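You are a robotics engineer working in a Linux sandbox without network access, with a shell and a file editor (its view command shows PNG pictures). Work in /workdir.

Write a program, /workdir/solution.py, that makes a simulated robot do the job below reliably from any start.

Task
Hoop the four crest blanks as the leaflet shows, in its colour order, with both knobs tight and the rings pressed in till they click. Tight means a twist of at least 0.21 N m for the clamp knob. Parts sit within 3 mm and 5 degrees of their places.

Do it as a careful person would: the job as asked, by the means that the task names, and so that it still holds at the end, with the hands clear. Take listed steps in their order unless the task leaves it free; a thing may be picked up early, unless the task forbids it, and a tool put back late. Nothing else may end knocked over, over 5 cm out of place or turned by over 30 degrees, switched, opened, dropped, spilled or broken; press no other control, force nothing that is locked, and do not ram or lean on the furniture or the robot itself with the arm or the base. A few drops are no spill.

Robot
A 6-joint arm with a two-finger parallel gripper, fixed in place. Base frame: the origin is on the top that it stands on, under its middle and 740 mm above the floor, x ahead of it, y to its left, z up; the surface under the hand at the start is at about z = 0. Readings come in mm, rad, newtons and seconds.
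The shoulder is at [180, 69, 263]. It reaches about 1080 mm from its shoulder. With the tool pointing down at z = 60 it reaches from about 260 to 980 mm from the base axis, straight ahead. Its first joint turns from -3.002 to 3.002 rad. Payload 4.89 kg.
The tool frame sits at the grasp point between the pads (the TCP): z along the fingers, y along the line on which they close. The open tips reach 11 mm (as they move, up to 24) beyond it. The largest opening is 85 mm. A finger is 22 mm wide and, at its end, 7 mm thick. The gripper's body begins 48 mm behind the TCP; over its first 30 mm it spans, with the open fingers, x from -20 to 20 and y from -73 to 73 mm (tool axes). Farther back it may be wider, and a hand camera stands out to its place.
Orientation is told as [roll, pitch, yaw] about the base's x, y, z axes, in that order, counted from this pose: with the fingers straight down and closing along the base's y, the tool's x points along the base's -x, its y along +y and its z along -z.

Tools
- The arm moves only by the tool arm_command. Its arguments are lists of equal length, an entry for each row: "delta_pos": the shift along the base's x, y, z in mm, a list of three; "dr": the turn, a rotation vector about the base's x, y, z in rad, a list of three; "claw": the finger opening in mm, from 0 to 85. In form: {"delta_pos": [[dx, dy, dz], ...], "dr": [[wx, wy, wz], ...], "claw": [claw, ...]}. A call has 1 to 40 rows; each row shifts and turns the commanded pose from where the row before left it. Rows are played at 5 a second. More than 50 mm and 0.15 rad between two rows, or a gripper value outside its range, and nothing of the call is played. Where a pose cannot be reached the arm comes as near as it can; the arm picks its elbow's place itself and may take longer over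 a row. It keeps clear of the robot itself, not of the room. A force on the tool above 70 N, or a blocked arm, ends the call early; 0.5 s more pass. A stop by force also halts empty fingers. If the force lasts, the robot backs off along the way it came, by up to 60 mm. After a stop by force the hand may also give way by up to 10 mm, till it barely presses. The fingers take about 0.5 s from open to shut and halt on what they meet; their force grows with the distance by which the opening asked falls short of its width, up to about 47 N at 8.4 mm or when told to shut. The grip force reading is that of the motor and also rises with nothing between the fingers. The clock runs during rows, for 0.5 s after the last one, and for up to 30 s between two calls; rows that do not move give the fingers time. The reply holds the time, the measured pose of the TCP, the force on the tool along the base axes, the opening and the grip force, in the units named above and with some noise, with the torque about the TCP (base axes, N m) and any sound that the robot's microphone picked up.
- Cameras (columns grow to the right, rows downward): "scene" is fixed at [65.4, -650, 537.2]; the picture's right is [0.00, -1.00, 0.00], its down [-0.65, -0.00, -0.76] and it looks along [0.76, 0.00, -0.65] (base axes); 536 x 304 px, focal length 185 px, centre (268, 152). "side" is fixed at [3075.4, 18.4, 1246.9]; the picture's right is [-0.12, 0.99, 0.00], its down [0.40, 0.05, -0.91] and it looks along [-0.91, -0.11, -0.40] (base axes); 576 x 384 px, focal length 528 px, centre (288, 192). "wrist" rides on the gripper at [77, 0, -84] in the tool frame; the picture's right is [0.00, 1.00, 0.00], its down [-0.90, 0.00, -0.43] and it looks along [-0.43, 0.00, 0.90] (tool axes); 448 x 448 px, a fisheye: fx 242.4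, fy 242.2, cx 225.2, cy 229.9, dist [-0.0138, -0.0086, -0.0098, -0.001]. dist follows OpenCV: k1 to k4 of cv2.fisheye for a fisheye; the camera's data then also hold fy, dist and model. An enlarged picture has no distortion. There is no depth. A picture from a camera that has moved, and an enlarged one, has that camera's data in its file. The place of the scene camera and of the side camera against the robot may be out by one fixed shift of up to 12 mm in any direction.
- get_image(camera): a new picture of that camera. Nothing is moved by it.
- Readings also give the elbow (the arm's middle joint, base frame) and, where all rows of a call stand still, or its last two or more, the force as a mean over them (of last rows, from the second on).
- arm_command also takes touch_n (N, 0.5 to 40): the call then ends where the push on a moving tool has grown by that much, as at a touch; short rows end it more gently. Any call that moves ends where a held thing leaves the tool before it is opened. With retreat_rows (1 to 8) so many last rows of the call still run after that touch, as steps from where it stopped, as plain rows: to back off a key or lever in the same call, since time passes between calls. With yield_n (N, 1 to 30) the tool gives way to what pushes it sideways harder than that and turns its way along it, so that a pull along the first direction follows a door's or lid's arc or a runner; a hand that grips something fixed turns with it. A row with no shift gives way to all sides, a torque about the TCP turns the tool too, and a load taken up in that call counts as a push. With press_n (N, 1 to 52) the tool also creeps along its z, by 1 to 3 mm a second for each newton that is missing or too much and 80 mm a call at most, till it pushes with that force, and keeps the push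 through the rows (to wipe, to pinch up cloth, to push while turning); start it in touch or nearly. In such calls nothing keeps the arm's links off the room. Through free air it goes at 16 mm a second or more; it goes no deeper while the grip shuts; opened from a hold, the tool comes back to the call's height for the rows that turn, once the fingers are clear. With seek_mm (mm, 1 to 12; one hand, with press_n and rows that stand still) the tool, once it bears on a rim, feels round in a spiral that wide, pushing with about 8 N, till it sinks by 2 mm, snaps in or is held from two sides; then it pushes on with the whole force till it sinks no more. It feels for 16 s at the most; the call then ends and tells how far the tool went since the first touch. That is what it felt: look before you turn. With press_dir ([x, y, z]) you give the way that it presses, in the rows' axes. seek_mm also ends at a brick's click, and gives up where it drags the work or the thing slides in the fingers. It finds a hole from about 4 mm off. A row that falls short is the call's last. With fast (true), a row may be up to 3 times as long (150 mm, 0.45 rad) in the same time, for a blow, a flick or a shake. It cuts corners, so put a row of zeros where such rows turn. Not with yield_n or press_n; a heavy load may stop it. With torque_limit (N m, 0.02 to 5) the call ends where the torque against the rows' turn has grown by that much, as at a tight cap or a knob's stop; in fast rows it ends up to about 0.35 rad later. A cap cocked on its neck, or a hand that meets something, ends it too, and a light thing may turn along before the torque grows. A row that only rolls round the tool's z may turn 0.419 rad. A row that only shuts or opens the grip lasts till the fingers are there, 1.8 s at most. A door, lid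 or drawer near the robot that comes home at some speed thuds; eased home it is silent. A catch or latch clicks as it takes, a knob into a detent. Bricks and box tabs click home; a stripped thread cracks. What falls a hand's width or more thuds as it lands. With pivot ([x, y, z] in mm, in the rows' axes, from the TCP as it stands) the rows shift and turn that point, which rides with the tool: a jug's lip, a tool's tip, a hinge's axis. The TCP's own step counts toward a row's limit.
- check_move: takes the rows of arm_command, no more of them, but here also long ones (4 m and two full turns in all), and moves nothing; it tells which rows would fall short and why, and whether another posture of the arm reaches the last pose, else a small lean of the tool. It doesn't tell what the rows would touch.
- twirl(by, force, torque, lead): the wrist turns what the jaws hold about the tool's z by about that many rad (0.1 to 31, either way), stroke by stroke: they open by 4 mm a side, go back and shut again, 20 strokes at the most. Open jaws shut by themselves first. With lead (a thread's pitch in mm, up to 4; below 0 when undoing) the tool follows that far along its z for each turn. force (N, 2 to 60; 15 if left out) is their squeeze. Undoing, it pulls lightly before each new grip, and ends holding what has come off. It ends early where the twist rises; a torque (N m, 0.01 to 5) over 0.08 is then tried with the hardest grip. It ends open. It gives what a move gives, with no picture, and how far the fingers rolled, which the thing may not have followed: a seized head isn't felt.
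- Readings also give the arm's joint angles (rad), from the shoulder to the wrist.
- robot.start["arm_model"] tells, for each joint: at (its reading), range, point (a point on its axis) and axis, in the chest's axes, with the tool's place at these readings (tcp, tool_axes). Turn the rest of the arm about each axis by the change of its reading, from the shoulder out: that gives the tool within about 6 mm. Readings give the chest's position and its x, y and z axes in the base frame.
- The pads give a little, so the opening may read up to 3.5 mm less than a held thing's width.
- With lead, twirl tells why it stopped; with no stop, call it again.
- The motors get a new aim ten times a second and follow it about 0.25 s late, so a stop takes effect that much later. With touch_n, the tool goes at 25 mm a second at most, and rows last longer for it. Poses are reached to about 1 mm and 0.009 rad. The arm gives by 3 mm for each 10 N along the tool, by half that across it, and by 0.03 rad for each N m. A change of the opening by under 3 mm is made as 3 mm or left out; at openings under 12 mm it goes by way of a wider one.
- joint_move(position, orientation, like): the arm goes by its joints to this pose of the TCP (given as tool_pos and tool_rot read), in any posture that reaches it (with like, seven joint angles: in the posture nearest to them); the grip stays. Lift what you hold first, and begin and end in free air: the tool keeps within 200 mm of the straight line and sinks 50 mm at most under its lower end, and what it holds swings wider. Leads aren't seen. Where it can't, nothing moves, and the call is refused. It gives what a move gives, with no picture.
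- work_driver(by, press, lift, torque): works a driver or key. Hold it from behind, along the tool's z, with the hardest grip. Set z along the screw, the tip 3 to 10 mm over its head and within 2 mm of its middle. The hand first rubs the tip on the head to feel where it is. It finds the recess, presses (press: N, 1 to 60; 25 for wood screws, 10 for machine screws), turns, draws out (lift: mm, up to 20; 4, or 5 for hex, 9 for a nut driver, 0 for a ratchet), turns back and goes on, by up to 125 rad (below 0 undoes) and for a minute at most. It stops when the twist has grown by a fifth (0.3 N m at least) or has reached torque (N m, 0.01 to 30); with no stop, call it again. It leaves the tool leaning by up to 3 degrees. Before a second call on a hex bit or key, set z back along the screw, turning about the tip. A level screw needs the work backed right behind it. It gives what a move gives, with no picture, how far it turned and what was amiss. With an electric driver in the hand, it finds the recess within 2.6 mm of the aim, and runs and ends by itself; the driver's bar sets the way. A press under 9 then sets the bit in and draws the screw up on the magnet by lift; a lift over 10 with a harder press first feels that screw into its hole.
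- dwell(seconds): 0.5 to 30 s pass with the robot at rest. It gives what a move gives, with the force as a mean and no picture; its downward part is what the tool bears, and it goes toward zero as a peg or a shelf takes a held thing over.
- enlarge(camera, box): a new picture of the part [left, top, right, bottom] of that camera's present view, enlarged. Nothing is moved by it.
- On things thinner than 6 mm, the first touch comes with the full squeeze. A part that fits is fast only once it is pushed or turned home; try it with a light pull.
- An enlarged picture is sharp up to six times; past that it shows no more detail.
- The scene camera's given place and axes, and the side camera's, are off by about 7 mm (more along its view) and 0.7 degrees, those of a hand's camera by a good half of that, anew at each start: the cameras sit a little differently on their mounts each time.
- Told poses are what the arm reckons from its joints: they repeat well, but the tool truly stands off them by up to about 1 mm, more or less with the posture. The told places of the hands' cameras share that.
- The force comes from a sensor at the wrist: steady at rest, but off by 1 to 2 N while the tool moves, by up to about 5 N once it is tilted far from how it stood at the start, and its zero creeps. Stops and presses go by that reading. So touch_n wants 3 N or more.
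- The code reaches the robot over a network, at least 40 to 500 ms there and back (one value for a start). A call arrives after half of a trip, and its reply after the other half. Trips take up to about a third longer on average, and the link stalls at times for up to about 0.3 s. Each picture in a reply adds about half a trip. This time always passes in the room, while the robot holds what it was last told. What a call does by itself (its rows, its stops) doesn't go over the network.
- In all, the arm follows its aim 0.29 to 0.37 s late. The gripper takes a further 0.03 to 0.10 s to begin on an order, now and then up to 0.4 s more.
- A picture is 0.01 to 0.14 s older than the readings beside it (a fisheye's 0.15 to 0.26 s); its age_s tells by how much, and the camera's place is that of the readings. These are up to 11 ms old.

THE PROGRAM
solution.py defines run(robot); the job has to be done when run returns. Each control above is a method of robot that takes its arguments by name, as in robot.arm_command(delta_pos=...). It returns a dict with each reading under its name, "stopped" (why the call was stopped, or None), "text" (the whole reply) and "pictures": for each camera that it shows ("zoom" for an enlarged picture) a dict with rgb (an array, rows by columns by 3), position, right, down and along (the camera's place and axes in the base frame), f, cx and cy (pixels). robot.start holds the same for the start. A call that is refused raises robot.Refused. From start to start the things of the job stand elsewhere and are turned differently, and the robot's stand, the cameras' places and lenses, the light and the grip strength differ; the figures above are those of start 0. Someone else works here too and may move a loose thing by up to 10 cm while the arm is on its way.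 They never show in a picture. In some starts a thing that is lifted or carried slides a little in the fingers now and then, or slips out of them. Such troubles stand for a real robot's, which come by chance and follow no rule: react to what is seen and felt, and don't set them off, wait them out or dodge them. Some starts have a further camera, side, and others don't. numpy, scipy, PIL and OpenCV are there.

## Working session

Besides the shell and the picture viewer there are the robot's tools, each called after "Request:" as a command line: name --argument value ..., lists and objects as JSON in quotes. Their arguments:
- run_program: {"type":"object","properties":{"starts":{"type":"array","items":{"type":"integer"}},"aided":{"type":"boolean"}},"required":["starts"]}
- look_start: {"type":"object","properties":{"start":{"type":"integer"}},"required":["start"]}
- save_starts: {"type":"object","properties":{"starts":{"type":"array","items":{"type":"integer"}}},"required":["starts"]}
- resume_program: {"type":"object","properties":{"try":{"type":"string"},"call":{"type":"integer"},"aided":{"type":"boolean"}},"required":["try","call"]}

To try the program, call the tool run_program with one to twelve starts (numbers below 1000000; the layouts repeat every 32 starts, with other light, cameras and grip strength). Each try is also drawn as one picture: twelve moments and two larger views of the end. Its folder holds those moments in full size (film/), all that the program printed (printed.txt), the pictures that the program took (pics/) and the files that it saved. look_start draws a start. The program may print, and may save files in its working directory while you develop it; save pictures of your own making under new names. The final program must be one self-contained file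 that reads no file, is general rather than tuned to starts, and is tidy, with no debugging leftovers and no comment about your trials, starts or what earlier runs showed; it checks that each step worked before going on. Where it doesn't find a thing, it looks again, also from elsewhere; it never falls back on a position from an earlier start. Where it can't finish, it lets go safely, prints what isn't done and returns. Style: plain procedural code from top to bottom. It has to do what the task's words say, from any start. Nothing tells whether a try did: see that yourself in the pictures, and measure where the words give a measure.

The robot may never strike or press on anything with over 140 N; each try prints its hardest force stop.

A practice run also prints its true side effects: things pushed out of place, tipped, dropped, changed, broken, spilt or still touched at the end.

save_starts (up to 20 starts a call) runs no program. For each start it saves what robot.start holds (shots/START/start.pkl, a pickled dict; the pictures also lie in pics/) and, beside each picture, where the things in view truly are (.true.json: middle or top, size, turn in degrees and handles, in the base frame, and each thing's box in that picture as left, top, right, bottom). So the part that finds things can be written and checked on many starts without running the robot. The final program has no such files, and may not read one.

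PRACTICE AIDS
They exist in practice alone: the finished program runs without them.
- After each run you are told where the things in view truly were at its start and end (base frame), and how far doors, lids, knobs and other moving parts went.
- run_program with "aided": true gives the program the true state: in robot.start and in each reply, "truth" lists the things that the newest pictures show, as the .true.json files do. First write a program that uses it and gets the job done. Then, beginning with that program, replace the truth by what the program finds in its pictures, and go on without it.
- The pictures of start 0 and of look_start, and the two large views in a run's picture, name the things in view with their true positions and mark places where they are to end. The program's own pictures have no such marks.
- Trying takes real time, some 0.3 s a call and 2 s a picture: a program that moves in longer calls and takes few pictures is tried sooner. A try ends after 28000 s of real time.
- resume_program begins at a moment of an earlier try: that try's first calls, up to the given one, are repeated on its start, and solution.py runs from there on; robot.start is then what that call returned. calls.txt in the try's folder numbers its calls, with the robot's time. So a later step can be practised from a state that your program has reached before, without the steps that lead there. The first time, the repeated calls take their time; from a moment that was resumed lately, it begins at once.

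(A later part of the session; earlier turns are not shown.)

```bash
cd /workdir; cat src/d1_pic.py src/d2_fit.py src/e_survey.py src/f_parts.py
```

```text
# ---------------------------------------------------------------- pictures

def corrected(picture, mount):
    """The picture with the camera's place and axes set right by the error of its mount."""
    axes = np.array([picture["right"], picture["down"], picture["along"]], float)
    view = dict(picture)
    view["eye"] = np.asarray(picture["position"], float) + mount[:3] @ axes
    view["axes"] = Rotation.from_rotvec(-mount[3:]).as_matrix() @ axes
    return view


def project(view, points):
    x, y, z = np.moveaxis((points - view["eye"]) @ view["axes"].T, -1, 0)
    if view.get("dist") is None:
        z = np.maximum(z, 1e-3)
        return np.stack([view["cx"] + view["f"] * x / z, view["cy"] + view["f"] * y / z], -1)
    side = np.hypot(x, y) + 1e-9
    angle = np.minimum(np.arctan2(side, z), 1.3)
    bent = angle * (1 + sum(k * angle ** (2 * i + 2) for i, k in enumerate(view["dist"]))) / side
    return np.stack([view["cx"] + view["f"] * x * bent, view["cy"] + view["fy"] * y * bent], -1)


def behind_hand(view, points):
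    """Which of these points the gripper hides from its own camera."""
    eye = inward(view["hand"], view["eye"])
    ray = inward(view["hand"], points) - eye
    half, tip = view["opening"] / 2, -tip_reach(view["opening"])
    boxes = [((-21, -75, 51), (21, 75, 83))]
    for side in (1, -1):
        for x, inner, outer, low, high in ((12, half - 0.3, half + 8, tip - 0.5, tip + 40),
                                           (14, half + 4, half + 18, tip + 24, 30),
                                           (20, half - 1, 75, tip + 42, 40), (20, half / 2 + 2, 75, 38, 51)):
            boxes.append(((-x, min(side * inner, side * outer), low), (x, max(side * inner, side * outer), high)))
    hidden = np.zeros(ray.shape[:-1], bool)
    ray = np.where(np.abs(ray) < 1e-6, 1e-6, ray)
    for low, high in boxes:
        a, b = (np.array(low) - eye) / ray, (np.array(high) - eye) / ray
        enter, leave = np.minimum(a, b).max(-1), np.maximum(a, b).min(-1)
        hidden |= (enter < leave) & (enter < 1) & (leave > 0)
    return hidden


def in_sight(view, points):
    pixels = project(view, points)
    rows, columns = view["rgb"].shape[:2]
    inside = (pixels > 1).all(-1) & (pixels[..., 0] < columns - 2) & (pixels[..., 1] < rows - 2)
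    if view.get("dist") is not None:
        inside &= np.hypot(pixels[..., 0] - view["cx"], pixels[..., 1] - view["cy"]) < 0.97 * view["f"]
    return inside & ~behind_hand(view, points)


def colours(view, points):
    """The picture's colours at a two-dimensional array of points in the room."""
    pixels = project(view, points).astype(np.float32)
    return cv2.remap(view["rgb"].astype(np.float32), pixels[..., 0], pixels[..., 1], cv2.INTER_LINEAR,
                     borderMode=cv2.BORDER_REPLICATE)


def seen_at(eye, point, z):
    """The point at this height that lies behind or before the given one for the eye."""
    return point + (eye - point) * (z - point[2]) / (eye[2] - point[2])


def as_view(picture):
    view = corrected(picture, state["mount"])
    view["hand"], view["opening"] = hand(), state["now"]["width"]
    return view


def wide_view():
    return as_view(call("get_image", camera="wrist")["pictures"]["wrist"])


def close_view(point, radius):
    """An enlarged picture of the ball of this radius about the point."""
    rotation, position = hand()
    lens = dict(state["lens"], eye=position + rotation @ state["lens"]["eye"], axes=state["lens"]["axes"] @ rotation.T)
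    middle = project(lens, point)
    half = np.clip(lens["f"] * radius / np.linalg.norm(point - lens["eye"]), 37, 150)
    middle = np.clip(middle, half, np.array(lens["rgb"].shape[1::-1]) - half - 1)
    box = [int(round(v)) for v in (*(middle - half), *(middle + half))]
    return as_view(call("enlarge", camera="wrist", box=box)["pictures"]["zoom"])


def redness(rgb):
    return (rgb[..., 0] - 2 * rgb[..., 1] + rgb[..., 2] - 2 * np.maximum(rgb[..., 2] - rgb[..., 1], 0)) / (rgb.mean(-1) + 20)


def greenness(rgb):
    return (rgb[..., 1] - np.maximum(rgb[..., 0], rgb[..., 2])) / (rgb.mean(-1) + 20)


def bars(mask, points, least):
    """The blobs of a mask over a grid of points, each as (middle, direction, length, width, its points)."""
    count, labels = cv2.connectedComponents(mask.astype(np.uint8))
    found = []
    for index in np.flatnonzero(np.bincount(labels.ravel(), minlength=count)[1:] >= least) + 1:
        spots = points[labels == index]
        axes = np.linalg.svd(spots - spots.mean(0), full_matrices=False)[2][:2]
        low, high = np.percentile((spots - spots.mean(0)) @ axes.T, [0.5, 99.5], axis=0)
        found.append((spots.mean(0) + (low + high) / 2 @ axes, axes[0], *(high - low), spots))
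    return found


# ---------------------------------------------------------------- fitting outlines

def arc(middle, radius, count, start=0.0, end=2 * np.pi):
    angles = start + (np.arange(count) + 0.5) * (end - start) / count
    normals = np.stack([np.cos(angles), np.sin(angles), np.zeros(count)], 1)
    return np.asarray(middle, float) + radius * normals, normals


def line(start, end, normal, count):
    return np.linspace(start, end, count), np.tile(np.asarray(normal, float), (count, 1))


def joined(pieces):
    return tuple(np.concatenate(part) for part in zip(*pieces))


def silhouette(points, normals, eye, depth, rounding):
    """Where a wall with these top edges and rounded corners ends for the eye; walls seen at a graze are left out."""
    facing = (unit(eye - points) * normals).sum(-1)
    cores = points - rounding * normals - np.outer(np.where(facing > 0, depth - rounding, rounding), UP)
    aside = unit(np.cross(np.cross(UP, normals), eye - cores))
    clear = (facing < 0.02) | (facing > 0.2)
    return (cores + rounding * aside)[clear], normals[clear]


def fluted(radius, z, depth):
    """A circle with eight flutes of this depth."""
    points, normals = arc([0, 0, z], radius, int(30 + 2 * radius))
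    points -= normals * depth * np.abs(np.sin(4 * np.arctan2(normals[:, 1:2], normals[:, :1])))
    return points, unit(np.cross(np.roll(points, -1, 0) - np.roll(points, 1, 0), UP))


def round_outline(kind):
    """The outline of a round part about the middle of its top, as a function of the eye's place."""
    part = PARTS[kind]
    top = [fluted(radius, 0, part["flutes"] * (radius > 10)) for radius in part["circles"]]
    points, normals = fluted(part["foot"][0], -part["height"], part["flutes"])

    def outline(eye):
        shown = part["foot"][1] * (unit(eye - points) * normals).sum(-1) > 0.2
        return joined(top + [(points[shown], normals[shown])])
    return outline


def past_collars(pieces, eye):
    """The pieces of the frame's outline, less what its collars hide from the eye."""
    points, normals = joined(pieces)
    free = np.ones(len(points), bool)
    for z in np.linspace(FRAME_THICK, COLLAR_TOP + 1, 9):
        passing = points + (eye - points) * ((z - points[:, 2]) / (eye[2] - points[:, 2]))[:, None]
        for socket in SOCKETS:
            x, y = np.abs(passing - socket)[:, :2].T
            free &= ~((np.abs(np.hypot(x, y) - 24.3) < 2.7) & (x > 11))
    return points[free], normals[free]


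def window_outline(eye):
    """Where the frame's green ends in its four windows, about the middle of its underside."""
    circles = [arc(socket + UP * FRAME_THICK, 17.2, 60) for socket in SOCKETS]
    return past_collars([silhouette(points, -normals, eye, FRAME_THICK, 0.0) for points, normals in circles], eye)


def frame_outline(eye):
    sides = [line([-183, y, FRAME_THICK], [183, y, FRAME_THICK], [0, np.sign(y), 0], 120) for y in (-29, 29)]
    sides += [line([x, -26, FRAME_THICK], [x, 26, FRAME_THICK], [np.sign(x), 0, 0], 24) for x in (-186, 186)]
    return joined([past_collars([silhouette(*side, eye, FRAME_THICK, 0.0) for side in sides], eye), window_outline(eye)])


def fence_outline(eye):
    pieces = [line([-127, y, FENCE_TOP], [127, y, FENCE_TOP], [0, y - 35, 0], 100) for y in (30, 40)]
    pieces += [line([x, 32, FENCE_TOP], [x, 38, FENCE_TOP], [x, 0, 0], 12) for x in (-130, 130)]
    points, normals = joined(pieces)
    return silhouette(points, unit(normals), eye, FENCE_TOP - PLATE_TOP, 2.1)


def find_edges(view, pose, outline, reach, tint):
    """Looks across the outline for edges: where the tint ends or, with no tint, where the colour changes.

    Gives the outline's points and directions, the pixels' rays in the camera's axes, and how many points
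    were in sight.
    """
    points, normals = outline(inward(pose, view["eye"]))
    shown = in_sight(view, outward(pose, points + normals * reach)) & in_sight(view, outward(pose, points - normals * reach))
    points, normals = points[shown], normals[shown]
    if not len(points):
        return points, normals, normals, 0
    pixel = np.linalg.norm(outward(pose, points.mean(0)) - view["eye"]) / view["f"]
    step = pixel / 2
    margin = 5
    offsets = np.arange(-np.ceil(reach / step) - margin, np.ceil(reach / step) + margin + 1) * step
    rgb = colours(view, outward(pose, points[:, None] + normals[:, None] * offsets[:, None]))
    if tint is None:
        slope = np.linalg.norm(ndimage.gaussian_filter1d(np.log(rgb + 25), 1.6, axis=1, order=1), axis=-1)
    else:
        slope = -ndimage.gaussian_filter1d(tint(rgb), 1.6, axis=1, order=1)
    peaks = (slope >= np.roll(slope, 1, 1)) & (slope > np.roll(slope, -1, 1)) & (np.abs(offsets) <= reach + step)
    best = (slope * peaks * np.exp(-0.5 * (offsets / reach) ** 2))[:, 1:-1].argmax(1) + 1
    before, top, after = (slope[np.arange(len(best)), best + k] for k in (-1, 0, 1))
    found = peaks[np.arange(len(best)), best] & (top > 0.012)
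    offset = offsets[best] + step * 0.5 * (before - after) / np.minimum(before - 2 * top + after, -1e-9)
    rays = unit(outward(pose, points + normals * offset[:, None]) - view["eye"]) @ view["axes"].T
    return points[found], np.cross(UP, normals[found]), rays[found], len(points)


def misses(view, pose, edges):
    """How far each ray passes by its piece of the outline."""
    points, tangents, rays, _ = edges
    return ((outward(pose, points) - view["eye"]) * unit(np.cross(rays @ view["axes"], tangents @ pose[0].T))).sum(1)


def shifted(pose, change):
    """The pose after a shift and a turn, both in its own axes."""
    return pose[0] @ Rotation.from_rotvec(change[3:]).as_matrix(), pose[1] + pose[0] @ change[:3]


def fit(views, pose, outline, free, reaches, tint=None):
    """Fits the free ones of the pose's six measures. Gives the pose and the share of the outline that matches."""
    free = list(free)
    scale = np.array([1, 1, 1, 0.02, 0.02, 0.02])[free]
    share = 0.0
    for reach in reaches:
        edges = [find_edges(view, pose, outline, reach, tint) for view in views]
        if sum(len(edge[0]) for edge in edges) < 15:
            return pose, 0.0

        def moved(values):
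            change = np.zeros(6)
            change[free] = values * scale
            return shifted(pose, change)

        def residuals(values):
            trial = moved(values)
            return np.concatenate([misses(view, trial, edge) for view, edge in zip(views, edges)] + [0.03 * values])

        result = least_squares(residuals, np.zeros(len(free)), loss="cauchy", f_scale=reach / 4, max_nfev=25)
        pose = moved(result.x)
        share = (np.abs(result.fun[:-len(free)]) < 0.4 * reach).sum() / sum(edge[3] for edge in edges)
    return pose, share


def edge_field(rgb, blur, floor):
    """Edges as complex numbers: the angle is twice that of the edge's normal, the size tends to 1."""
    rise_y, rise_x = np.gradient(cv2.GaussianBlur(np.log(rgb + 25), (0, 0), blur), axis=(0, 1))
    rise = rise_x + 1j * rise_y
    strength = np.sqrt((np.abs(rise) ** 2).sum(-1)) + 1e-9
    return (rise ** 2).sum(-1) / strength / (strength + floor)


def match(field, points, normals, step):
    """For each cell of the field, how well an outline about it lies along the edges."""
    half = int(np.abs(points[:, :2]).max() / step) + 2
    kernel = np.zeros((2 * half + 1, 2 * half + 1), complex)
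    cells = np.round(points[:, :2] / step).astype(int) + half
    np.add.at(kernel, (cells[:, 1], cells[:, 0]), (normals[:, 0] + 1j * normals[:, 1]) ** 2 / len(points))
    return sum(cv2.filter2D(np.float32(a), -1, np.float32(b), borderType=cv2.BORDER_CONSTANT)
               for a, b in ((field.real, kernel.real), (field.imag, kernel.imag)))


def spot(view, pose, outline, span, step=0.4):
    """Slides the outline over its own plane, up to span either way. Gives the best pose and its score."""
    eye = inward(pose, view["eye"])
    points, normals = outline(eye)
    points = points + (eye - points) * (points[:, 2] / (points[:, 2] - eye[2]))[:, None]
    size = np.ceil((span + np.abs(points).max()) / step)
    plane = grid(np.arange(-size, size + 1) * step, np.arange(-size, size + 1) * step, 0)
    room = outward(pose, plane)
    seen = cv2.resize(np.uint8(in_sight(view, room[::4, ::4])), room.shape[1::-1], interpolation=cv2.INTER_NEAREST)
    scores = match(edge_field(colours(view, room), 1.0, 0.04) * seen, points, normals, step)
    scores[np.abs(plane).max(-1) > span] = -1
    best = np.unravel_index(scores.argmax(), scores.shape)
    return (pose[0], room[best]), float(scores[best])


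# ---------------------------------------------------------------- finding the plate

def plate_in(view):
    """The plate's pose from its red fence and the pale face beside it, or None."""
    steps = np.arange(-640, 641, 2.0)
    points = grid(steps + view["eye"][0], steps + view["eye"][1], FENCE_TOP - 2)
    seen = in_sight(view, points)
    for middle, along, length, width, _ in bars((redness(colours(view, points)) > 0.3) & seen, points, 150):
        if not (240 < length < 280 and width < 24):
            continue
        poses, paleness = [], []
        for sign in (1, -1):
            rotation = turn(np.arctan2(sign * along[1], sign * along[0]))
            poses.append((rotation, at_height(middle - rotation[:, 1] * 35, 0)))
            face = outward(poses[-1], grid(np.arange(-175, 176, 5), np.arange(-32, 19, 5), PLATE_TOP))
            shown = colours(view, face).min(-1)[in_sight(view, face)]
            paleness.append(np.percentile(shown, 20) if len(shown) > 300 else np.nan)
        if max(paleness) > 140 and abs(paleness[0] - paleness[1]) > 25:
            return poses[int(np.argmax(paleness))]
    return None


def find_plate():
    """Looks down from above the place where the hand began, turning it, and then from a little aside."""
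    for aside, z in ((0, 400), (0, 480), (0.25, 400), (-0.25, 400)):
        point = at_height(state["pivot"] + turn(aside) @ (state["home"] - state["pivot"]), z)
        for swing in (0, 2.1, -2.1):
            stand_at(point, turn(heading(within_reach(point)) + swing))
            plate = plate_in(wide_view())
            if plate is not None:
                return plate
    raise Trouble("the plate with the red fence was not found")


def calibrate():
    """Views the fence's ends from several sides, and fits the plate's pose and the error of the camera's mount."""
    plate = state["plate"]
    near, far = sorted(outward(plate, [[-130, 35, FENCE_TOP], [130, 35, FENCE_TOP]]), key=lambda end: gap(end, state["pivot"]))
    views = []
    for ends, swing in (([near, far], 2.3), ([near, far], -0.8), ([far], -2.3), ([far], 0.8), ([near], 2.3), ([near], -0.8)):
        middle = np.mean(ends, 0)
        rotation = turn(heading(middle) + swing)
        move(within_reach(at_height(middle + 45 * rotation[:, 0], 170) if len(ends) == 2 else at_height(middle, 75)), rotation)
        views += [close_view(end, 50) for end in ends]
    scale = np.array([4, 4, 4, 0.01, 0.01, 0.01, 1, 1, 0.01])

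    def trial(values):
        values = values * scale
        return [corrected(view, values[:6]) for view in views], shifted(plate, np.r_[values[6:8], 0, 0, 0, values[8]])

    def residuals(values):
        seen, pose = trial(values)
        return np.concatenate([misses(view, pose, edge) for view, edge in zip(seen, edges)] + [0.2 * values[:6]])

    values = np.zeros(9)
    for reach in (16, 8, 4, 2, 1, 1):
        seen, pose = trial(values)
        edges = [find_edges(view, pose, fence_outline, reach, redness) for view in seen]
        result = least_squares(residuals, values, loss="cauchy", f_scale=reach / 3)
        values = result.x
    share = (np.abs(result.fun[:-6]) < 0.4).sum() / (1 + sum(edge[3] for edge in edges))
    print("calibrate", share, values * scale * [1, 1, 1, 1e3, 1e3, 1e3, 1, 1, 1e3], np.median(np.abs(result.fun)))  #DEV
    state["mount"], state["plate"] = (values * scale)[:6], trial(values)[1]
    return share > 0.6


# ---------------------------------------------------------------- finding the parts

def hue_of(rgb):
    """A colour's direction on the colour wheel, as long as the colour is strong."""
    return (rgb @ np.exp(2j * np.pi * np.arange(3) / 3)) / (rgb.mean(-1) + 20)


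def chart(views, z, rims, step=1.25):
    """Lays the views over one level plane. Gives its points, how well the rims fit about each, and its colours."""
    points = outward(state["plate"], grid(np.arange(-620, 620, step), np.arange(-400, 400, step), z))
    outline = joined([arc([0, 0, 0], radius, 64) for radius in rims])
    total, scores, paint = 1e-9, 0.0, 0.0
    for view in views:
        coarse = points[::4, ::4]
        steep = cv2.resize(unit(view["eye"] - coarse)[..., 2], points.shape[1::-1])
        seen = cv2.resize(np.float32(in_sight(view, coarse)), points.shape[1::-1])
        weight = (cv2.blur(seen, (int(2 * max(rims) / step),) * 2) * steep) ** 4 * seen
        rgb = colours(view, points)
        scores = scores + weight * match(edge_field(rgb, 0.8, 0.03) * seen, *outline, step)
        paint = paint + weight[..., None] * rgb
        total = total + weight
    return points, scores / (total + 0.01), paint / total[..., None] / state["white"]


def looks_like(kind, distances, paint):
    """The colour of a part's face, from the colours at these distances from its middle; None if it is no such part."""
    inner, outer = PARTS[kind]["face"]
    colour = np.median(paint[(distances >= inner) & (distances < outer)], 0)
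    hue, bright = hue_of(colour), colour.mean()
    if kind == "blank":
        fits = abs(hue) > 0.22 and np.abs(np.angle(hue / state["order"])).min() < 0.35
    elif kind == "backing":
        fits = abs(hue) < 0.15 and np.percentile(paint[distances < outer].mean(-1), 10) > 170
    elif kind == "ring":
        fits = abs(hue) < 0.15 and bright > 90
    else:
        fits = abs(hue) < 0.15 and paint[distances < 3].mean(-1).min() < 0.65 * bright
    return colour if fits else None


def leaflet_room(points):
    """How far these points are from the leaflet; below zero under its slope."""
    x, y, z = np.moveaxis(inward(state["leaflet"], points), -1, 0)
    return np.maximum(np.abs(x) - 212, z * np.sin(LEAFLET_LEAN) - y * np.cos(LEAFLET_LEAN))


def sightings(views, kind):
    """Where parts of this kind seem to lie in the views, the likeliest first."""
    part, found = PARTS[kind], []
    for rest in part["rests"]:
        points, scores, paint = chart(views, rest + part["height"], part["rims"])
        for cell in map(tuple, np.argwhere((scores == ndimage.maximum_filter(scores, 17)) & (scores > 0.33))):
            near = tuple(slice(max(0, i - 24), i + 25) for i in cell)
            colour = looks_like(kind, np.linalg.norm(points[near] - points[cell], axis=-1), paint[near])
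            if colour is not None and leaflet_room(points[cell]) > 10 and gap(points[cell], state["pivot"]) > 170:
                found.append({"kind": kind, "top": points[cell], "colour": colour,
                              "score": scores[cell] + 0.05 * (rest == part["rests"][0])})
    found.sort(key=lambda sighting: -sighting["score"])
    return [sighting for index, sighting in enumerate(found)
            if all(gap(sighting["top"], other["top"]) > 25 for other in found[:index])]


def look_over_table():
    """Wide pictures of the whole work place, each time from other stations."""
    plate = state["plate"]
    shift = np.array([(0, 0, 0), (70, 30, -30), (-70, -30, 30), (0, 60, 0)][state["looks"] % 4])
    state["looks"] += 1
    near_end = np.sign(inward(plate, state["pivot"])[0])
    views = []
    state["claw"] = 85.0
    for x, y, facing in ((-170, 0, -1), (170, 0, -1), (290, -10, 1), (0, -10, 1), (-290, -10, 1)):
        stand_at(outward(plate, [x * near_end, y, 260] + shift), turn(yaw_of(plate[0]) + facing * np.pi / 2))
        views.append(wide_view())
    return views


def take_stock(views):
    """Notes the loose parts, the frame, and whatever else stands in a finger's way."""
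    state["loose"] = [sighting for kind in PARTS for sighting in sightings(views, kind)]
    points, _, paint = chart(views, 12, (10,), 2.0)
    state["clutter"] = points[np.abs(hue_of(paint)) > 0.25][:, :2]
    state["frame"] = None
    for middle, along, length, width, _ in bars(greenness(paint) > 0.12, points, 2000):
        if 345 < length < 405 and 45 < width < 90:
            state["frame"] = turn(np.arctan2(along[1], along[0])), middle
    for kind in PARTS:  #DEV
        print("stock", kind, *[f"{s['top'].round()}{s['score']:.2f}" for s in state["loose"] if s["kind"] == kind])  #DEV
    print("stock frame", state["frame"] and state["frame"][1])  #DEV


def table_colour(views):
    """The light's colour cast, from the grey table before the plate."""
    points = outward(state["plate"], grid(np.arange(-300, 300, 5), np.arange(-220, -50, 5), 0))
    rgb = np.concatenate([colours(view, points)[in_sight(view, points)] for view in views]) + 1
    return np.clip(np.median(rgb / rgb.mean(-1, keepdims=True), 0), 0.85, 1.15)
```

```bash
cd /workdir; cat src/g_leaflet.py src/h_grip.py
```

```text
# ---------------------------------------------------------------- reading the leaflet

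def drawings_in(view, middle, size):
    """The leaflet's drawings of the whole frame about this point, as poses on its face with their lengths."""
    points = outward((state["plate"][0], at_height(middle, 0)),
                     grid(np.arange(-size, size, 0.5), np.arange(-size, size, 0.5), DRAWING_HEIGHT))
    green = np.uint8((greenness(colours(view, points) / state["white"]) > 0.1) & in_sight(view, points))
    green = cv2.morphologyEx(green, cv2.MORPH_CLOSE, np.ones((3, 25), np.uint8))
    found = []
    for centre, along, length, width, _ in bars(green, points, 600):
        if 62 < length < 100 and width < 20 and abs(along @ state["plate"][0][:, 0]) > 0.94:
            along = along * np.sign(along @ state["plate"][0][:, 0])
            found.append(((turn(np.arctan2(along[1], along[0])), centre), length))
    return sorted(found, key=lambda drawing: -inward(state["plate"], drawing[0][1])[0])


def order_in(view, pose, length):
    """The hues of a drawing's four blanks, in the order of the sockets, or None if it is not the view from above."""
    face = pose[0] @ Rotation.from_rotvec([np.pi / 2 - LEAFLET_LEAN, 0, 0]).as_matrix(), pose[1]
    scale = length / 372
    patch = grid(np.linspace(-8, 8, 7), np.linspace(-8, 8, 7), 0)
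    hues = np.array([hue_of(np.median(colours(view, outward(face, (patch + socket) * scale)), (0, 1)) / state["white"])
                     for socket in SOCKETS])
    red = [redness(colours(view, outward(face, grid(np.linspace(-110, 110, 40), side * np.arange(28, 50), 0) * scale))
                   / state["white"]).max(0) for side in (1, -1)]
    above, below = (np.percentile(side, 15) for side in red)
    apart = min(abs(np.angle(a / b)) for a, b in itertools.combinations(hues, 2))
    print("drawing", inward(state["plate"], pose[1]), round(length), np.angle(hues), np.abs(hues), round(above, 2), round(below, 2), round(apart, 2))  #DEV
    if np.abs(hues).min() < 0.15 or apart < 0.35 or abs(above - below) < 0.25:
        return None
    return hues if above > below else hues[::-1]


def read_leaflet():
    """Finds the view from above on the leaflet behind the fence, and takes the colour order and the leaflet's place."""
    plate = state["plate"]
    for x, y, z in ((100, 20, 260), (-60, 20, 260), (220, 20, 260), (100, 70, 330), (100, -20, 200), (-200, 20, 260)):
        stand_at(outward(plate, [x, y, z]), turn(yaw_of(plate[0]) + np.pi / 2))
        middle = outward(plate, [x + 30, y + 190, DRAWING_HEIGHT])
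        for pose, _ in drawings_in(close_view(middle, 130), middle, 230):
            view = close_view(pose[1], 55)
            for pose, length in drawings_in(view, pose[1], 55):
                state["order"] = order_in(view, pose, length)
                if state["order"] is not None:
                    state["leaflet"] = pose[0], outward(pose, [-153, -DRAWING_HEIGHT * np.tan(LEAFLET_LEAN), -DRAWING_HEIGHT])
                    return
    raise Trouble("the colour order could not be read from the leaflet")


# ---------------------------------------------------------------- handling round parts

def grip_point(kind, angle):
    """Where a part's axis is to pass between the fingers: with a leaning hand, nearer to their lower corner."""
    return np.array([-np.clip(15 * angle, -5, 5), 0, PARTS[kind]["hold"][1] - tip_reach(PARTS[kind]["width"])])


def grasp_position(kind, pose, rotation):
    angle = lean_of(pose[0].T @ rotation)[1]
    return outward(pose, -UP * PARTS[kind]["hold"][0]) - rotation @ grip_point(kind, -angle)


def obstacles(top):
    """Points round the things that stand near this part, and those of the plate unless the part lies on it."""
    spots = [state["clutter"][np.hypot(*(state["clutter"] - top[:2]).T) < 80]] if top[2] < 17.5 or top[2] > 22.5 else []
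    for other in state["loose"]:
        if 30 < gap(other["top"], top) < 110:
            spots.append(arc(other["top"], PARTS[other["kind"]]["width"] / 2, 40)[0][:, :2])
    if (np.abs(inward(state["plate"], top))[:2] > [195, 45]).any():
        for length, width in ((195, 45), (217, 14)):
            slab = grid(np.linspace(-length, length, 130), np.linspace(-width, width, 30), 0)
            spots.append(outward(state["plate"], slab).reshape(-1, 3)[:, :2])
    return np.concatenate(spots + [np.zeros((1, 2))])


def grasp_rotation(kind, pose):
    """The hand's best rotation for taking a part: room for the fingers and the hand, little lean."""
    top, half = pose[1], PARTS[kind]["width"] / 2 + 5
    near = obstacles(top)
    fingers = np.array([[x, side * y, -20] for x in (-11, 0, 11) for y in (half, half + 8) for side in (1, -1)])
    body = np.array([[x, y, z] for x, y, z in ((20, 73, 40), (20, -73, 40), (-20, 73, 40), (-20, -73, 40),
                                               (-105, 25, 70), (-105, -25, 70))])
    failed = [yaw for place, yaw in state["misses"] if gap(place, top) < 20]
    ranked = []
    for swing, angle in itertools.product(np.arange(-2.55, 2.6, 0.15), np.linspace(-0.55, 0.55, 23)):
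        rotation = pose[0] @ leaning(heading(top) + swing, angle)
        position = grasp_position(kind, pose, rotation)
        if not (reachable(position, rotation) and reachable(at_height(position, clear_level()), rotation)):
            continue
        tips = outward((rotation, position), fingers)
        room = np.linalg.norm(tips[:, None, :2] - near, axis=-1).min()
        beside = leaflet_room(np.vstack([tips, outward((rotation, position), body)])).min()
        again = sum(abs(np.sin(yaw - yaw_of(rotation))) < 0.4 for yaw in failed)
        skew = abs(rotation[2, 1])
        ranked.append((-min(room, 8) - min(beside, 15) + 25 * abs(angle) + 0.7 * abs(swing) + 4 * again + 20 * skew, rotation))
    for _, rotation in sorted(ranked, key=lambda entry: entry[0])[:120]:
        if can_reach(grasp_position(kind, pose, rotation), rotation):
            return rotation
    raise Trouble("the " + kind + " is out of reach")


def measure(view, kind, guesses, span):
    """A round part's pose from one close picture, starting at the best of the guesses; None if it is not there."""
    outline = round_outline(kind)
    if PARTS[kind]["flutes"]:
        guesses = [(rotation @ turn(k * np.pi / 16), top) for rotation, top in guesses for k in range(4)]
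    pose, score = max((spot(view, guess, outline, span) for guess in guesses), key=lambda found: found[1])
    pose, share = fit([view], pose, outline, range(6 if PARTS[kind]["flutes"] else 5), (2.0, 1.2, 0.7, 0.7))
    patch = grid(np.arange(-24, 25), np.arange(-24, 25), 0)
    paint = colours(view, outward(pose, patch)) / state["white"]
    colour = looks_like(kind, np.linalg.norm(patch, axis=-1), paint)
    print("  measure", kind, f"score {score:.2f} share {share:.2f}", pose[1], lean_of(pose[0]), "colour", colour)  #DEV
    return pose if share > 0.4 and score > 0.3 and colour is not None else None


def locate(sighting):
    """The exact pose of a sighted part, seen from above it; one that lies as usual is taken to be level."""
    kind, top = sighting["kind"], sighting["top"]
    part = PARTS[kind]
    view = close_view(top, 50)
    heights = [rest + part["height"] for rest in part["rests"]]
    pose = measure(view, kind, [(np.eye(3), at_height(top, z)) for z in heights], 16)
    if pose is None:
        return None
    for z in heights[:2]:
        if abs(pose[1][2] - z) < 3 and tilt_of(pose[0]) < 0.12:
            level = turn(yaw_of(pose[0])), seen_at(view["eye"], pose[1], z)
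            return np.eye(3), fit([view], level, round_outline(kind), (0, 1), (1.0, 0.7))[0][1]
    return pose[0] @ turn(-yaw_of(pose[0])), pose[1]


def holds():
    return state["held"] is not None and abs(state["now"]["width"] - state["held"]["width"]) < 2.5


def take(sighting):
    """Picks a sighted part up and lifts it clear."""
    kind, part = sighting["kind"], PARTS[sighting["kind"]]
    opening = part["width"] + 10
    state["loose"] = [other for other in state["loose"] if gap(other["top"], sighting["top"]) > 20]
    pose = np.eye(3), sighting["top"]
    state["claw"] = opening
    rotation = grasp_rotation(kind, pose)
    travel(at_height(grasp_position(kind, pose, rotation), clear_level()), rotation)
    pose = locate(sighting)
    if pose is None:
        state["empty"].append(sighting)
        raise Trouble("no " + kind + " where one was seen")
    if tilt_of(pose[0]) > 0 or gap(pose[1], sighting["top"]) > 4:
        rotation = grasp_rotation(kind, pose)
        travel(at_height(grasp_position(kind, pose, rotation), clear_level()), rotation)
    position = grasp_position(kind, pose, rotation)
    print("  take", kind, pose[1], "swing", round(wrap(yaw_of(rotation) - heading(position)), 2), "lean", lean_of(rotation))  #DEV
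    state["misses"].append((pose[1], yaw_of(rotation)))
    go(at_height(position, position[2] + 20), rotation)
    if feel_down(position[2], 2.5, 4):
        if hand()[1][2] - position[2] + tip_reach(part["width"]) - tip_reach(opening) > sum(part["hold"]) + 1:
            raise Trouble("a finger met something beside the " + kind)
        move(hand()[1] + UP * (tip_reach(part["width"]) - tip_reach(opening)))
    set_claw(part["claw"])
    if abs(state["now"]["width"] - part["width"]) > 2.5:
        raise Trouble("the " + kind + " was not gripped")
    rim = carried(relative(hand(), pose), (np.eye(3), -UP * part["height"]))[1]
    state["held"] = {"kind": kind, "pose": relative(hand(), pose), "width": state["now"]["width"], "origin": hand(),
                     "opening": opening, "below": max(-rim[2], tip_reach(part["width"]) + 11 * tilt_of(rotation))}
    rise(clear_level())


def hold_over(place, yaws):
    """Carries the held part, level, to above the place, with the first of these yaws that the arm can take."""
    axis = state["held"]["pose"][0][:, 2]
    for yaw in yaws:
        rotation = leaning(yaw, np.arctan2(axis[0], axis[2]))
        position = at_height(place - rotation @ state["held"]["pose"][1], clear_level())
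        if reachable(position, rotation) and can_reach(position - 30 * UP, rotation):
            return travel(position, rotation)
    raise Trouble("the place is out of reach")


def regard_held():
    """Measures how the part sits between the fingers now."""
    held = state["held"]
    if not holds():
        raise Trouble("the " + held["kind"] + " slipped out")
    guess = carried(hand(), held["pose"])
    view = close_view(guess[1], 42)
    pose = measure(view, held["kind"], [guess], 9)
    if pose is None:
        raise Trouble("the " + held["kind"] + " can't be made out in the fingers")
    pose, rotation, top = relative(hand(), pose), *held["pose"]
    print("  in hand: moved", pose[1] - top, "axis", pose[0][:, 2] - rotation[:, 2], truth_in_hand())  #DEV
    if pose[0][:, 2] @ rotation[:, 2] > np.cos(0.04):
        depth = (pose[1][2] + top[2]) / 2 if abs(pose[1][2] - top[2]) < 1.5 else pose[1][2]
        pose = rotation, seen_at(inward(hand(), view["eye"]), pose[1], depth)
    held["pose"] = pose


def lower_onto(place, rim, sink, force):
    """Centres the held part over the place and lowers it until it touches. Gives the height of its underside."""
    held = state["held"]
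    axis = held["pose"][0][:, 2]
    underside = outward(held["pose"], -UP * PARTS[held["kind"]]["height"])
    rotation = leaning(yaw_of(state["aim"][0]), np.arctan2(axis[0], axis[2]))
    position = at_height(place, rim + 4) - rotation @ underside
    settle(position, rotation)
    print("  settled: off", (outward(hand(), underside) - place)[:2])  #DEV
    if held["kind"] != "knob":
        # A slight tilt about the TCP makes up for what the arm's steps leave over.
        lever, short = hand()[0] @ underside, at_height(place - outward(hand(), underside), 0)
        tilt = np.clip(np.cross(lever, short) / (lever @ lever), -0.03, 0.03) * [1, 1, 0]
        move(state["aim"][1], Rotation.from_rotvec(tilt).as_matrix() @ state["aim"][0])
        print("  tilted: off", (outward(hand(), underside) - place)[:2])  #DEV
    feel_down(position[2] - 4 - sink, 1.0, force)
    print("  lowered: off", (outward(hand(), underside) - place)[:2], "underside", outward(hand(), underside)[2].round(2))  #DEV
    return outward(hand(), underside)[2]


def release(opening):
    state["held"] = None
    set_claw(opening)


def let_go():
    """Puts back what the hand still holds, opens it and lifts it clear."""
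    if holds():
        rotation, position = state["held"]["origin"]
        with contextlib.suppress(Trouble):
            travel(at_height(position, max(clear_level(), position[2] + 15)), rotation)
        with contextlib.suppress(Trouble):
            feel_down(position[2] - 2, 2.0, 4)
    with contextlib.suppress(Trouble):
        if state["held"] is not None:
            release(state["held"]["opening"])
        elif state["now"]["finger_force"] > 3:
            release(min(85.0, state["now"]["width"] + 6))
        rise(clear_level())
```

```bash
cd /workdir; cat src/i_steps.py src/z_run.py src/zz_dev.py
```

```text
# ---------------------------------------------------------------- the frame

def frame_views(pose, reach, radius):
    return [close_view(outward(pose, [x, 0, FRAME_THICK]), radius) for x in (-reach, reach)]


def across(pose):
    """The hand's rotation that closes along the frame, with the camera away from the leaflet."""
    return pose[0] @ turn(np.pi / 2 * np.sign(pose[0][:, 0] @ state["plate"][0][:, 0]))


def look_at_frame(guess):
    """The frame's pose from above it, with its holes on the side of its y."""
    state["claw"] = 40.0
    travel(at_height(guess[1], 125), turn(yaw_of(across(guess))))
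    views = frame_views(guess, 105, 100)
    pose, _ = fit(views, guess, frame_outline, (0, 1, 2, 5), (12, 6), greenness)
    pose, share = fit(views, pose, frame_outline, range(6), (6, 3, 1.5, 1, 1), greenness)
    marks = []
    for side in (1, -1):
        mark = 0.0
        for view, stud in zip(views, STUDS):
            patch = grid(np.arange(-8, 9), np.arange(-8, 9), 0)
            rgb = np.log(colours(view, outward(pose, patch + stud * [1, side, 1] + UP * FRAME_THICK)) + 25)
            radii = np.linalg.norm(patch, axis=-1)
            mark += np.abs(rgb[radii < 3.5] - np.median(rgb[radii > 6], 0)).mean()
        marks.append(mark)
    print("  frame", inward(state["plate"], pose[1]), "yaw", np.degrees(yaw_of(state["plate"][0].T @ pose[0])).round(2), lean_of(pose[0]) * 1e3, f"share {share:.2f}", np.array(marks))  #DEV
    if share < 0.5 or max(marks) < 2 * min(marks):
        raise Trouble("the frame is not where it was seen")
    return pose if marks[0] > marks[1] else (pose[0] @ turn(np.pi), pose[1])


def frame_seated(pose):
    ends = inward(state["plate"], outward(pose, STUDS)) - STUDS - UP * PLATE_TOP
    return np.abs(ends).max() < 2.5 and tilt_of(pose[0]) < 0.04


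def take_frame(pose):
    """Grips the frame by the walls of its two middle collars and lifts it."""
    rotation = across(pose)
    position = outward(pose, UP * (FRAME_THICK + 1.5 + tip_reach(28)))
    go(position + UP * 22, rotation)
    if feel_down(position[2], 2.5, 5) and hand()[1][2] > position[2] + 3:
        raise Trouble("a finger met a collar")
    set_claw(15.0)
    if abs(state["now"]["width"] - 28.2) > 3:
        raise Trouble("the frame was not gripped")
    state["held"] = {"kind": "frame", "pose": relative(hand(), pose), "width": state["now"]["width"], "origin": hand(),
                     "opening": 38.0, "below": tip_reach(28)}
    rise(clear_level())


def hand_for(pose):
    """The hand's rotation and position that bring the held thing to this pose."""
    rotation = pose[0] @ state["held"]["pose"][0].T
    return rotation, pose[1] - rotation @ state["held"]["pose"][1]


def seat_frame():
    """Turns the held frame round before the plate and lowers it over the studs."""
    plate, held = state["plate"], state["held"]
    turning_place = outward(plate, [0, -40, clear_level()])
    go(turning_place, turn(yaw_of(state["aim"][0])))
    rotation, position = hand_for((plate[0], outward(plate, UP * PLATE_TOP)))
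    go(turning_place, rotation)
    for nudge in NUDGES:
        go(at_height(position, clear_level()), rotation)
        guess = carried(hand(), held["pose"])
        pose, share = fit(frame_views(guess, 85, 65), guess, frame_outline, range(6), (8, 4, 2, 1, 0.7), greenness)
        print("  frame in hand", inward(guess, pose[1]), Rotation.from_matrix(guess[0].T @ pose[0]).as_rotvec() * 1e3, f"share {share:.2f}")  #DEV
        if share < 0.5 or not holds():
            raise Trouble("the frame is not in the fingers as it should be")
        held["pose"] = relative(hand(), pose)
        rotation, position = hand_for((plate[0], outward(plate, nudge + UP * PLATE_TOP)))
        settle(position + UP * (STUD_TOP - PLATE_TOP + 4), rotation)
        feel_down(position[2] - 3, 1.0, 5)
        print("  frame lowered", inward(plate, outward(carried(hand(), held["pose"]), STUDS)).ravel())  #DEV
        if hand()[1][2] < position[2] + 2.5:
            return release(38.0)
    raise Trouble("the frame does not go over the studs")


def mount_frame():
    if state["frame"] is None:
        raise Trouble("the frame was not found")
    pose = look_at_frame(state["frame"])
    if not frame_seated(pose):
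        take_frame(pose)
        seat_frame()
        if not frame_seated(look_at_frame((state["plate"][0], outward(state["plate"], UP * PLATE_TOP)))):
            raise Trouble("the frame does not lie on the plate")


def along_plate(place):
    """The two yaws that keep the fingers in the collars' gaps, the handier first."""
    yaw = yaw_of(state["plate"][0])
    return sorted((yaw, yaw + np.pi), key=lambda candidate: abs(wrap(candidate - heading(place))))


def measure_sockets():
    """The middles of the clamped frame's sockets: each is seen from above, and an even row is laid through them."""
    plate = state["plate"]
    state["claw"] = 70.0
    offsets = []
    for socket in SOCKETS:
        place = outward(plate, socket + UP * FLOOR)
        travel(at_height(place, clear_level()), turn(along_plate(place)[0]))
        pose, share = fit([close_view(place, 45)], (plate[0], outward(plate, UP * PLATE_TOP)), window_outline,
                          (0, 1), (2, 1, 0.6), greenness)
        print("  socket", inward(plate, pose[1]), f"share {share:.2f}")  #DEV
        if share < 0.4 or not frame_seated(pose):
            raise Trouble("a socket can't be made out")
        offsets.append(inward(plate, pose[1]))
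    along, sideways, _ = np.transpose(offsets)
    row = np.polyfit([socket[0] for socket in SOCKETS], sideways, 1)
    state["sockets"] = [outward(plate, socket + [along.mean(), np.polyval(row, socket[0]), FLOOR]) for socket in SOCKETS]


# ---------------------------------------------------------------- knobs, discs and rings

def choose(kind, place, count, hue=None):
    """Of the likeliest sightings of a kind, a part that has strayed onto the plate or else the nearest."""
    def doubt(sighting):
        return 0.2 * sum(other["kind"] == kind and gap(other["top"], sighting["top"]) < 15 for other in state["empty"])

    found = [sighting for sighting in state["loose"] if sighting["kind"] == kind
             and all(gap(sighting["top"], other) > 15 for other in state["placed"][kind])
             and (hue is None or abs(np.angle(hue_of(sighting["colour"]) / hue)) < 0.35)]
    found = sorted(found, key=lambda sighting: doubt(sighting) - sighting["score"])[:count]
    if not found:
        raise Trouble("no " + kind + " was found")
    return min(found, key=lambda sighting: gap(sighting["top"], place) + 1000 * doubt(sighting)
               - 1000 * (np.abs(inward(state["plate"], sighting["top"]))[:2] < [195, 45]).all())


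def height_at(place, opening, highest, lowest):
    """Feels with the finger tips for the top of what is at this place, between two heights."""
    rotation = turn(along_plate(place)[0])
    rise(clear_level())
    state["claw"] = opening
    travel(at_height(place, clear_level()), rotation)
    settle(at_height(place, highest + tip_reach(opening)), rotation)
    feel_down(lowest + tip_reach(opening), 1.0, 4)
    print("  height", hand()[1][2] - tip_reach(opening))  #DEV
    return hand()[1][2] - tip_reach(opening)


def knob_top(stud):
    top = height_at(stud, 18.0, STUD_TOP + PARTS["knob"]["height"] + 3, KNOB_TOP - 4)
    rise(clear_level())
    return top


def start_knob(stud):
    """Turns a knob onto the stud under a light push, until it resists a light pull."""
    take(choose("knob", stud, len(STUDS) - len(state["placed"]["knob"])))
    for nudge in NUDGES:
        hold_over(stud, heading(stud) + np.array([1.3, 2.4, 0.0]))
        regard_held()
        lower_onto(stud + state["plate"][0] @ nudge, STUD_TOP, 4, 4)
        pivot = carried(hand(), state["held"]["pose"])[1] - hand()[1]
        play(np.zeros((18, 3)), np.tile(-0.14 * UP, (18, 1)), press_n=6, press_dir=[0, 0, -1], pivot=pivot.tolist())
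        if "force" in (move(hand()[1] + UP * 7, step=1.0, touch_n=9)["stopped"] or ""):
            return release(44.0)
    raise Trouble("the knob does not take the thread")


def fit_knob(index):
    """Screws a knob down until the twist is there, and checks that it has come down on the frame."""
    stud = outward(state["plate"], STUDS[index])
    if index == len(state["placed"]["knob"]):
        start_knob(stud)
        state["placed"]["knob"].append(stud)
    top = knob_top(stud)
    if top < KNOB_TOP - 3:
        state["placed"]["knob"].pop()
        raise Trouble("the knob is not on its stud")
    rotation = turn(heading(stud))
    position = grasp_position("knob", (np.eye(3), at_height(stud, top)), rotation)
    state["claw"] = 44.0
    settle(position + UP * 20, rotation)
    if feel_down(position[2], 2.5, 4):
        raise Trouble("a finger met the knob")
    for _ in range(5):
        state["now"] = call("twirl", by=25, force=20, torque=KNOB_TORQUE, lead=THREAD_PITCH)
        state["aim"] = hand()
        tight = "torque asked for" in (state["now"]["stopped"] or "")
        if tight:
            break
    set_claw(44.0)
    move(at_height(stud, state["aim"][1][2]), turn(yaw_of(state["aim"][0])))
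    if not tight or abs(knob_top(stud) - KNOB_TOP) > 1.7:
        raise Trouble("the knob is not tight")


def put_in_socket(kind, index):
    """Takes a part and lets it go once it is down between the socket's collars."""
    place, rim = state["sockets"][index], PLATE_TOP + COLLAR_TOP
    if kind == "blank":
        take(choose(kind, place, 1, state["order"][index]))
    else:
        take(choose(kind, place, len(SOCKETS) - len(state["placed"][kind])))
    for nudge in NUDGES:
        hold_over(place, along_plate(place))
        regard_held()
        if lower_onto(place + state["plate"][0] @ nudge, rim, 5 if kind == "ring" else 11, 3) < rim - 1.7:
            return release(PARTS[kind]["width"] + 4.5)
    raise Trouble("the " + kind + " does not go into its socket")


def lay_disc(kind, index):
    put_in_socket(kind, index)
    place = state["sockets"][index]
    expected = FLOOR + PARTS["backing"]["height"] + (PARTS["blank"]["height"] if kind == "blank" else 0)
    if abs(height_at(place, 4.0, PLATE_TOP + COLLAR_TOP + 5, expected - 4) - expected) > 1.7:
        raise Trouble("the " + kind + " does not lie flat in its socket")
    state["placed"][kind].append(place)


def set_ring(index):
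    put_in_socket("ring", index)
    state["placed"]["ring"].append(state["sockets"][index])


def press_ring(index):
    """Presses on a ring's top with both finger tips, harder and harder, until it clicks."""
    place = state["sockets"][index]
    if not RING_TOP - 2 < height_at(place, 32.0, RING_TOP + 8, RING_TOP - 3) < RING_TOP + 4:
        raise Trouble("the ring does not sit in its socket")
    for pushes in range(1, 13):
        reply = play([-UP, -UP, 0 * UP], np.zeros((3, 3)))
        clicked = any(sound in (reply.get("heard") or "") for sound in ("snap", "click"))
        print("  pressed", hand()[1][2] - tip_reach(32), reply["ft_force"], reply.get("heard"))  #DEV
        if clicked or reply["stopped"] or reply["ft_force"][2] > 52:
            break
    play([UP * pushes] * 2, np.zeros((2, 3)))
    if not clicked and height_at(place, 32.0, RING_TOP + 8, RING_TOP - 3) > RING_TOP + 0.6:
        raise Trouble("the ring did not click")


# ---------------------------------------------------------------- the job

def get_bearings():
    state["plate"] = find_plate()
    if not calibrate():
        raise Trouble("the fence can't be measured")
    views = look_over_table()
    state["white"] = table_colour(views)
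    read_leaflet()
    take_stock(views)


def persist(step, *arguments):
    """Does a step; after trouble it frees the hand, looks over the table and begins the step anew."""
    for attempt in range(TRIES):
        try:
            if attempt and step is not get_bearings:
                take_stock(look_over_table())
            step(*arguments)
            return rise(clear_level())
        except Trouble as trouble:
            print("TROUBLE", step.__name__, arguments, trouble)  #DEV
            if attempt == TRIES - 1:
                raise
            let_go()


def run(robot):
    state.update(robot=robot, now=robot.start, claw=85.0, mount=np.zeros(6), plate=None, held=None, looks=0, misses=[], empty=[],
                 placed={kind: [] for kind in PARTS})
    state["aim"], state["home"] = hand(), hand()[1]
    read_arm(robot.start["arm_model"])
    lens = corrected(robot.start["pictures"]["wrist"], state["mount"])
    state["lens"] = dict(lens, eye=inward(hand(), lens["eye"]), axes=lens["axes"] @ hand()[0])

    steps = [("finding the plate and reading the leaflet", get_bearings), ("frame", mount_frame)]
    steps += [(f"knob {index + 1}", fit_knob, index) for index in range(2)]
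    steps.append(("finding the sockets", measure_sockets))
    steps += [(f"{kind} {index + 1}", lay_disc, kind, index) for kind in ("backing", "blank") for index in range(4)]
    for index in range(4):
        steps += [(f"ring {index + 1}", set_ring, index), (f"pressing ring {index + 1}", press_ring, index)]

    try:
        while steps:
            print("STEP", steps[0][0], _n[0])  #DEV
            save_point(steps)  #DEV
            persist(*steps[0][1:])
            steps.pop(0)
    except Exception as trouble:
        print(_traceback.format_exc())  #DEV
        print("Stopped:", trouble)
        print("Not done:", ", ".join(step[0] for step in steps))
    let_go()
    with contextlib.suppress(Trouble):
        stand_at(at_height(open_space(hand()[1]), 200), state["aim"][0])
    print("END")  #DEV

# ---- dev harness
import traceback as _traceback, pickle as _pk, builtins as _bi
_LOG = open('log.txt', 'w')
def print(*a): _bi.print(f"[{state['now']['t']:.0f}]", *a, file=_LOG, flush=True)
np.set_printoptions(suppress=True, precision=2, linewidth=200)
_views = []
_as_view = as_view
def as_view(picture):
    v = _as_view(picture); v['call'] = _n[0]; v['truth'] = _truth[0]; _views.append(v)
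    return v
_n = [0]; _truth = [None]
_CALLS = open('calls.log', 'w')
class _Spy:
    def __init__(s, r): s.r = r; s.start = _pk.load(open('/workdir/shots/0/start.pkl', 'rb')) if _RESUME else r.start; s.Refused = r.Refused; _truth[0] = r.start.get('truth')
    def __getattr__(s, name):
        f = getattr(s.r, name)
        def g(**k):
            r = f(**k); _n[0] += 1
            if r.get('truth'): _truth[0] = r['truth']
            o = {a: b for a, b in k.items() if a not in ('delta_pos', 'dr', 'claw')}
            if 'tool_pos' in r:
                skip = ('t', 'tool_pos', 'tool_rot', 'ft_force', 'ft_torque', 'width', 'finger_force', 'joint angles', 'elbow', 'chest position', 'chest axes', 'mean force', "joints allow a turn about the tool's z of")
                extra = ' '.join(l[:110] for l in r['text'].split('\n') if l.split(':')[0] not in skip)
                d = np.sum(k['delta_pos'], 0).round(1).tolist() if 'delta_pos' in k else ''
                _bi.print(_n[0], r['t'], name[:5], o or '', d, k.get('claw', [''])[-1], '>', r['tool_pos'], r['tool_rot'], 'F', r.get('mean force', r['ft_force']), 'Tz', r['ft_torque'][2], 'w', r['width'], r['finger_force'], extra, file=_CALLS, flush=True)
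            else:
                _bi.print(_n[0], name, o, r['text'][:100] if name == 'check_move' else '', file=_CALLS, flush=True)
            return r
        return g
def truth_in_hand():
    if not _truth[0]: return ''
    t = min((t for t in _truth[0] if 'centre' in t), key=lambda t: np.linalg.norm(np.array(t['centre']) - hand()[1] + [0, 0, 15]))
    mine = outward(carried(hand(), state['held']['pose']), -UP * PARTS[state['held']['kind']]['height'] / 2)
    return f"TRUTH {t['name']} {(np.array(t['centre']) - mine) @ hand()[0]} tilt {t['tilt']}"
_RESUME = None
def save_point(steps):
    global _RESUME
    if _RESUME:
        d = _pk.load(open(_RESUME, 'rb')); _RESUME = None
        keep = {k: state[k] for k in ('robot',)}
        state.update(d['state']); state.update(keep); del steps[:len(steps) - d['left']]; _n[0] = d['call']
        print('RESUMED', steps[0][0])
    _pk.dump(dict(state={k: v for k, v in state.items() if k != 'robot'}, left=len(steps), call=_n[0]), open(f'point_{_n[0]}.pkl', 'wb'))
_run = run
def run(robot):
    try:
        _run(_Spy(robot))
    finally:
        _pk.dump(dict(views=_views, state={k: v for k, v in state.items() if k != 'robot'}, truth0=robot.start.get('truth')), open('dump.pkl', 'wb'))
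```

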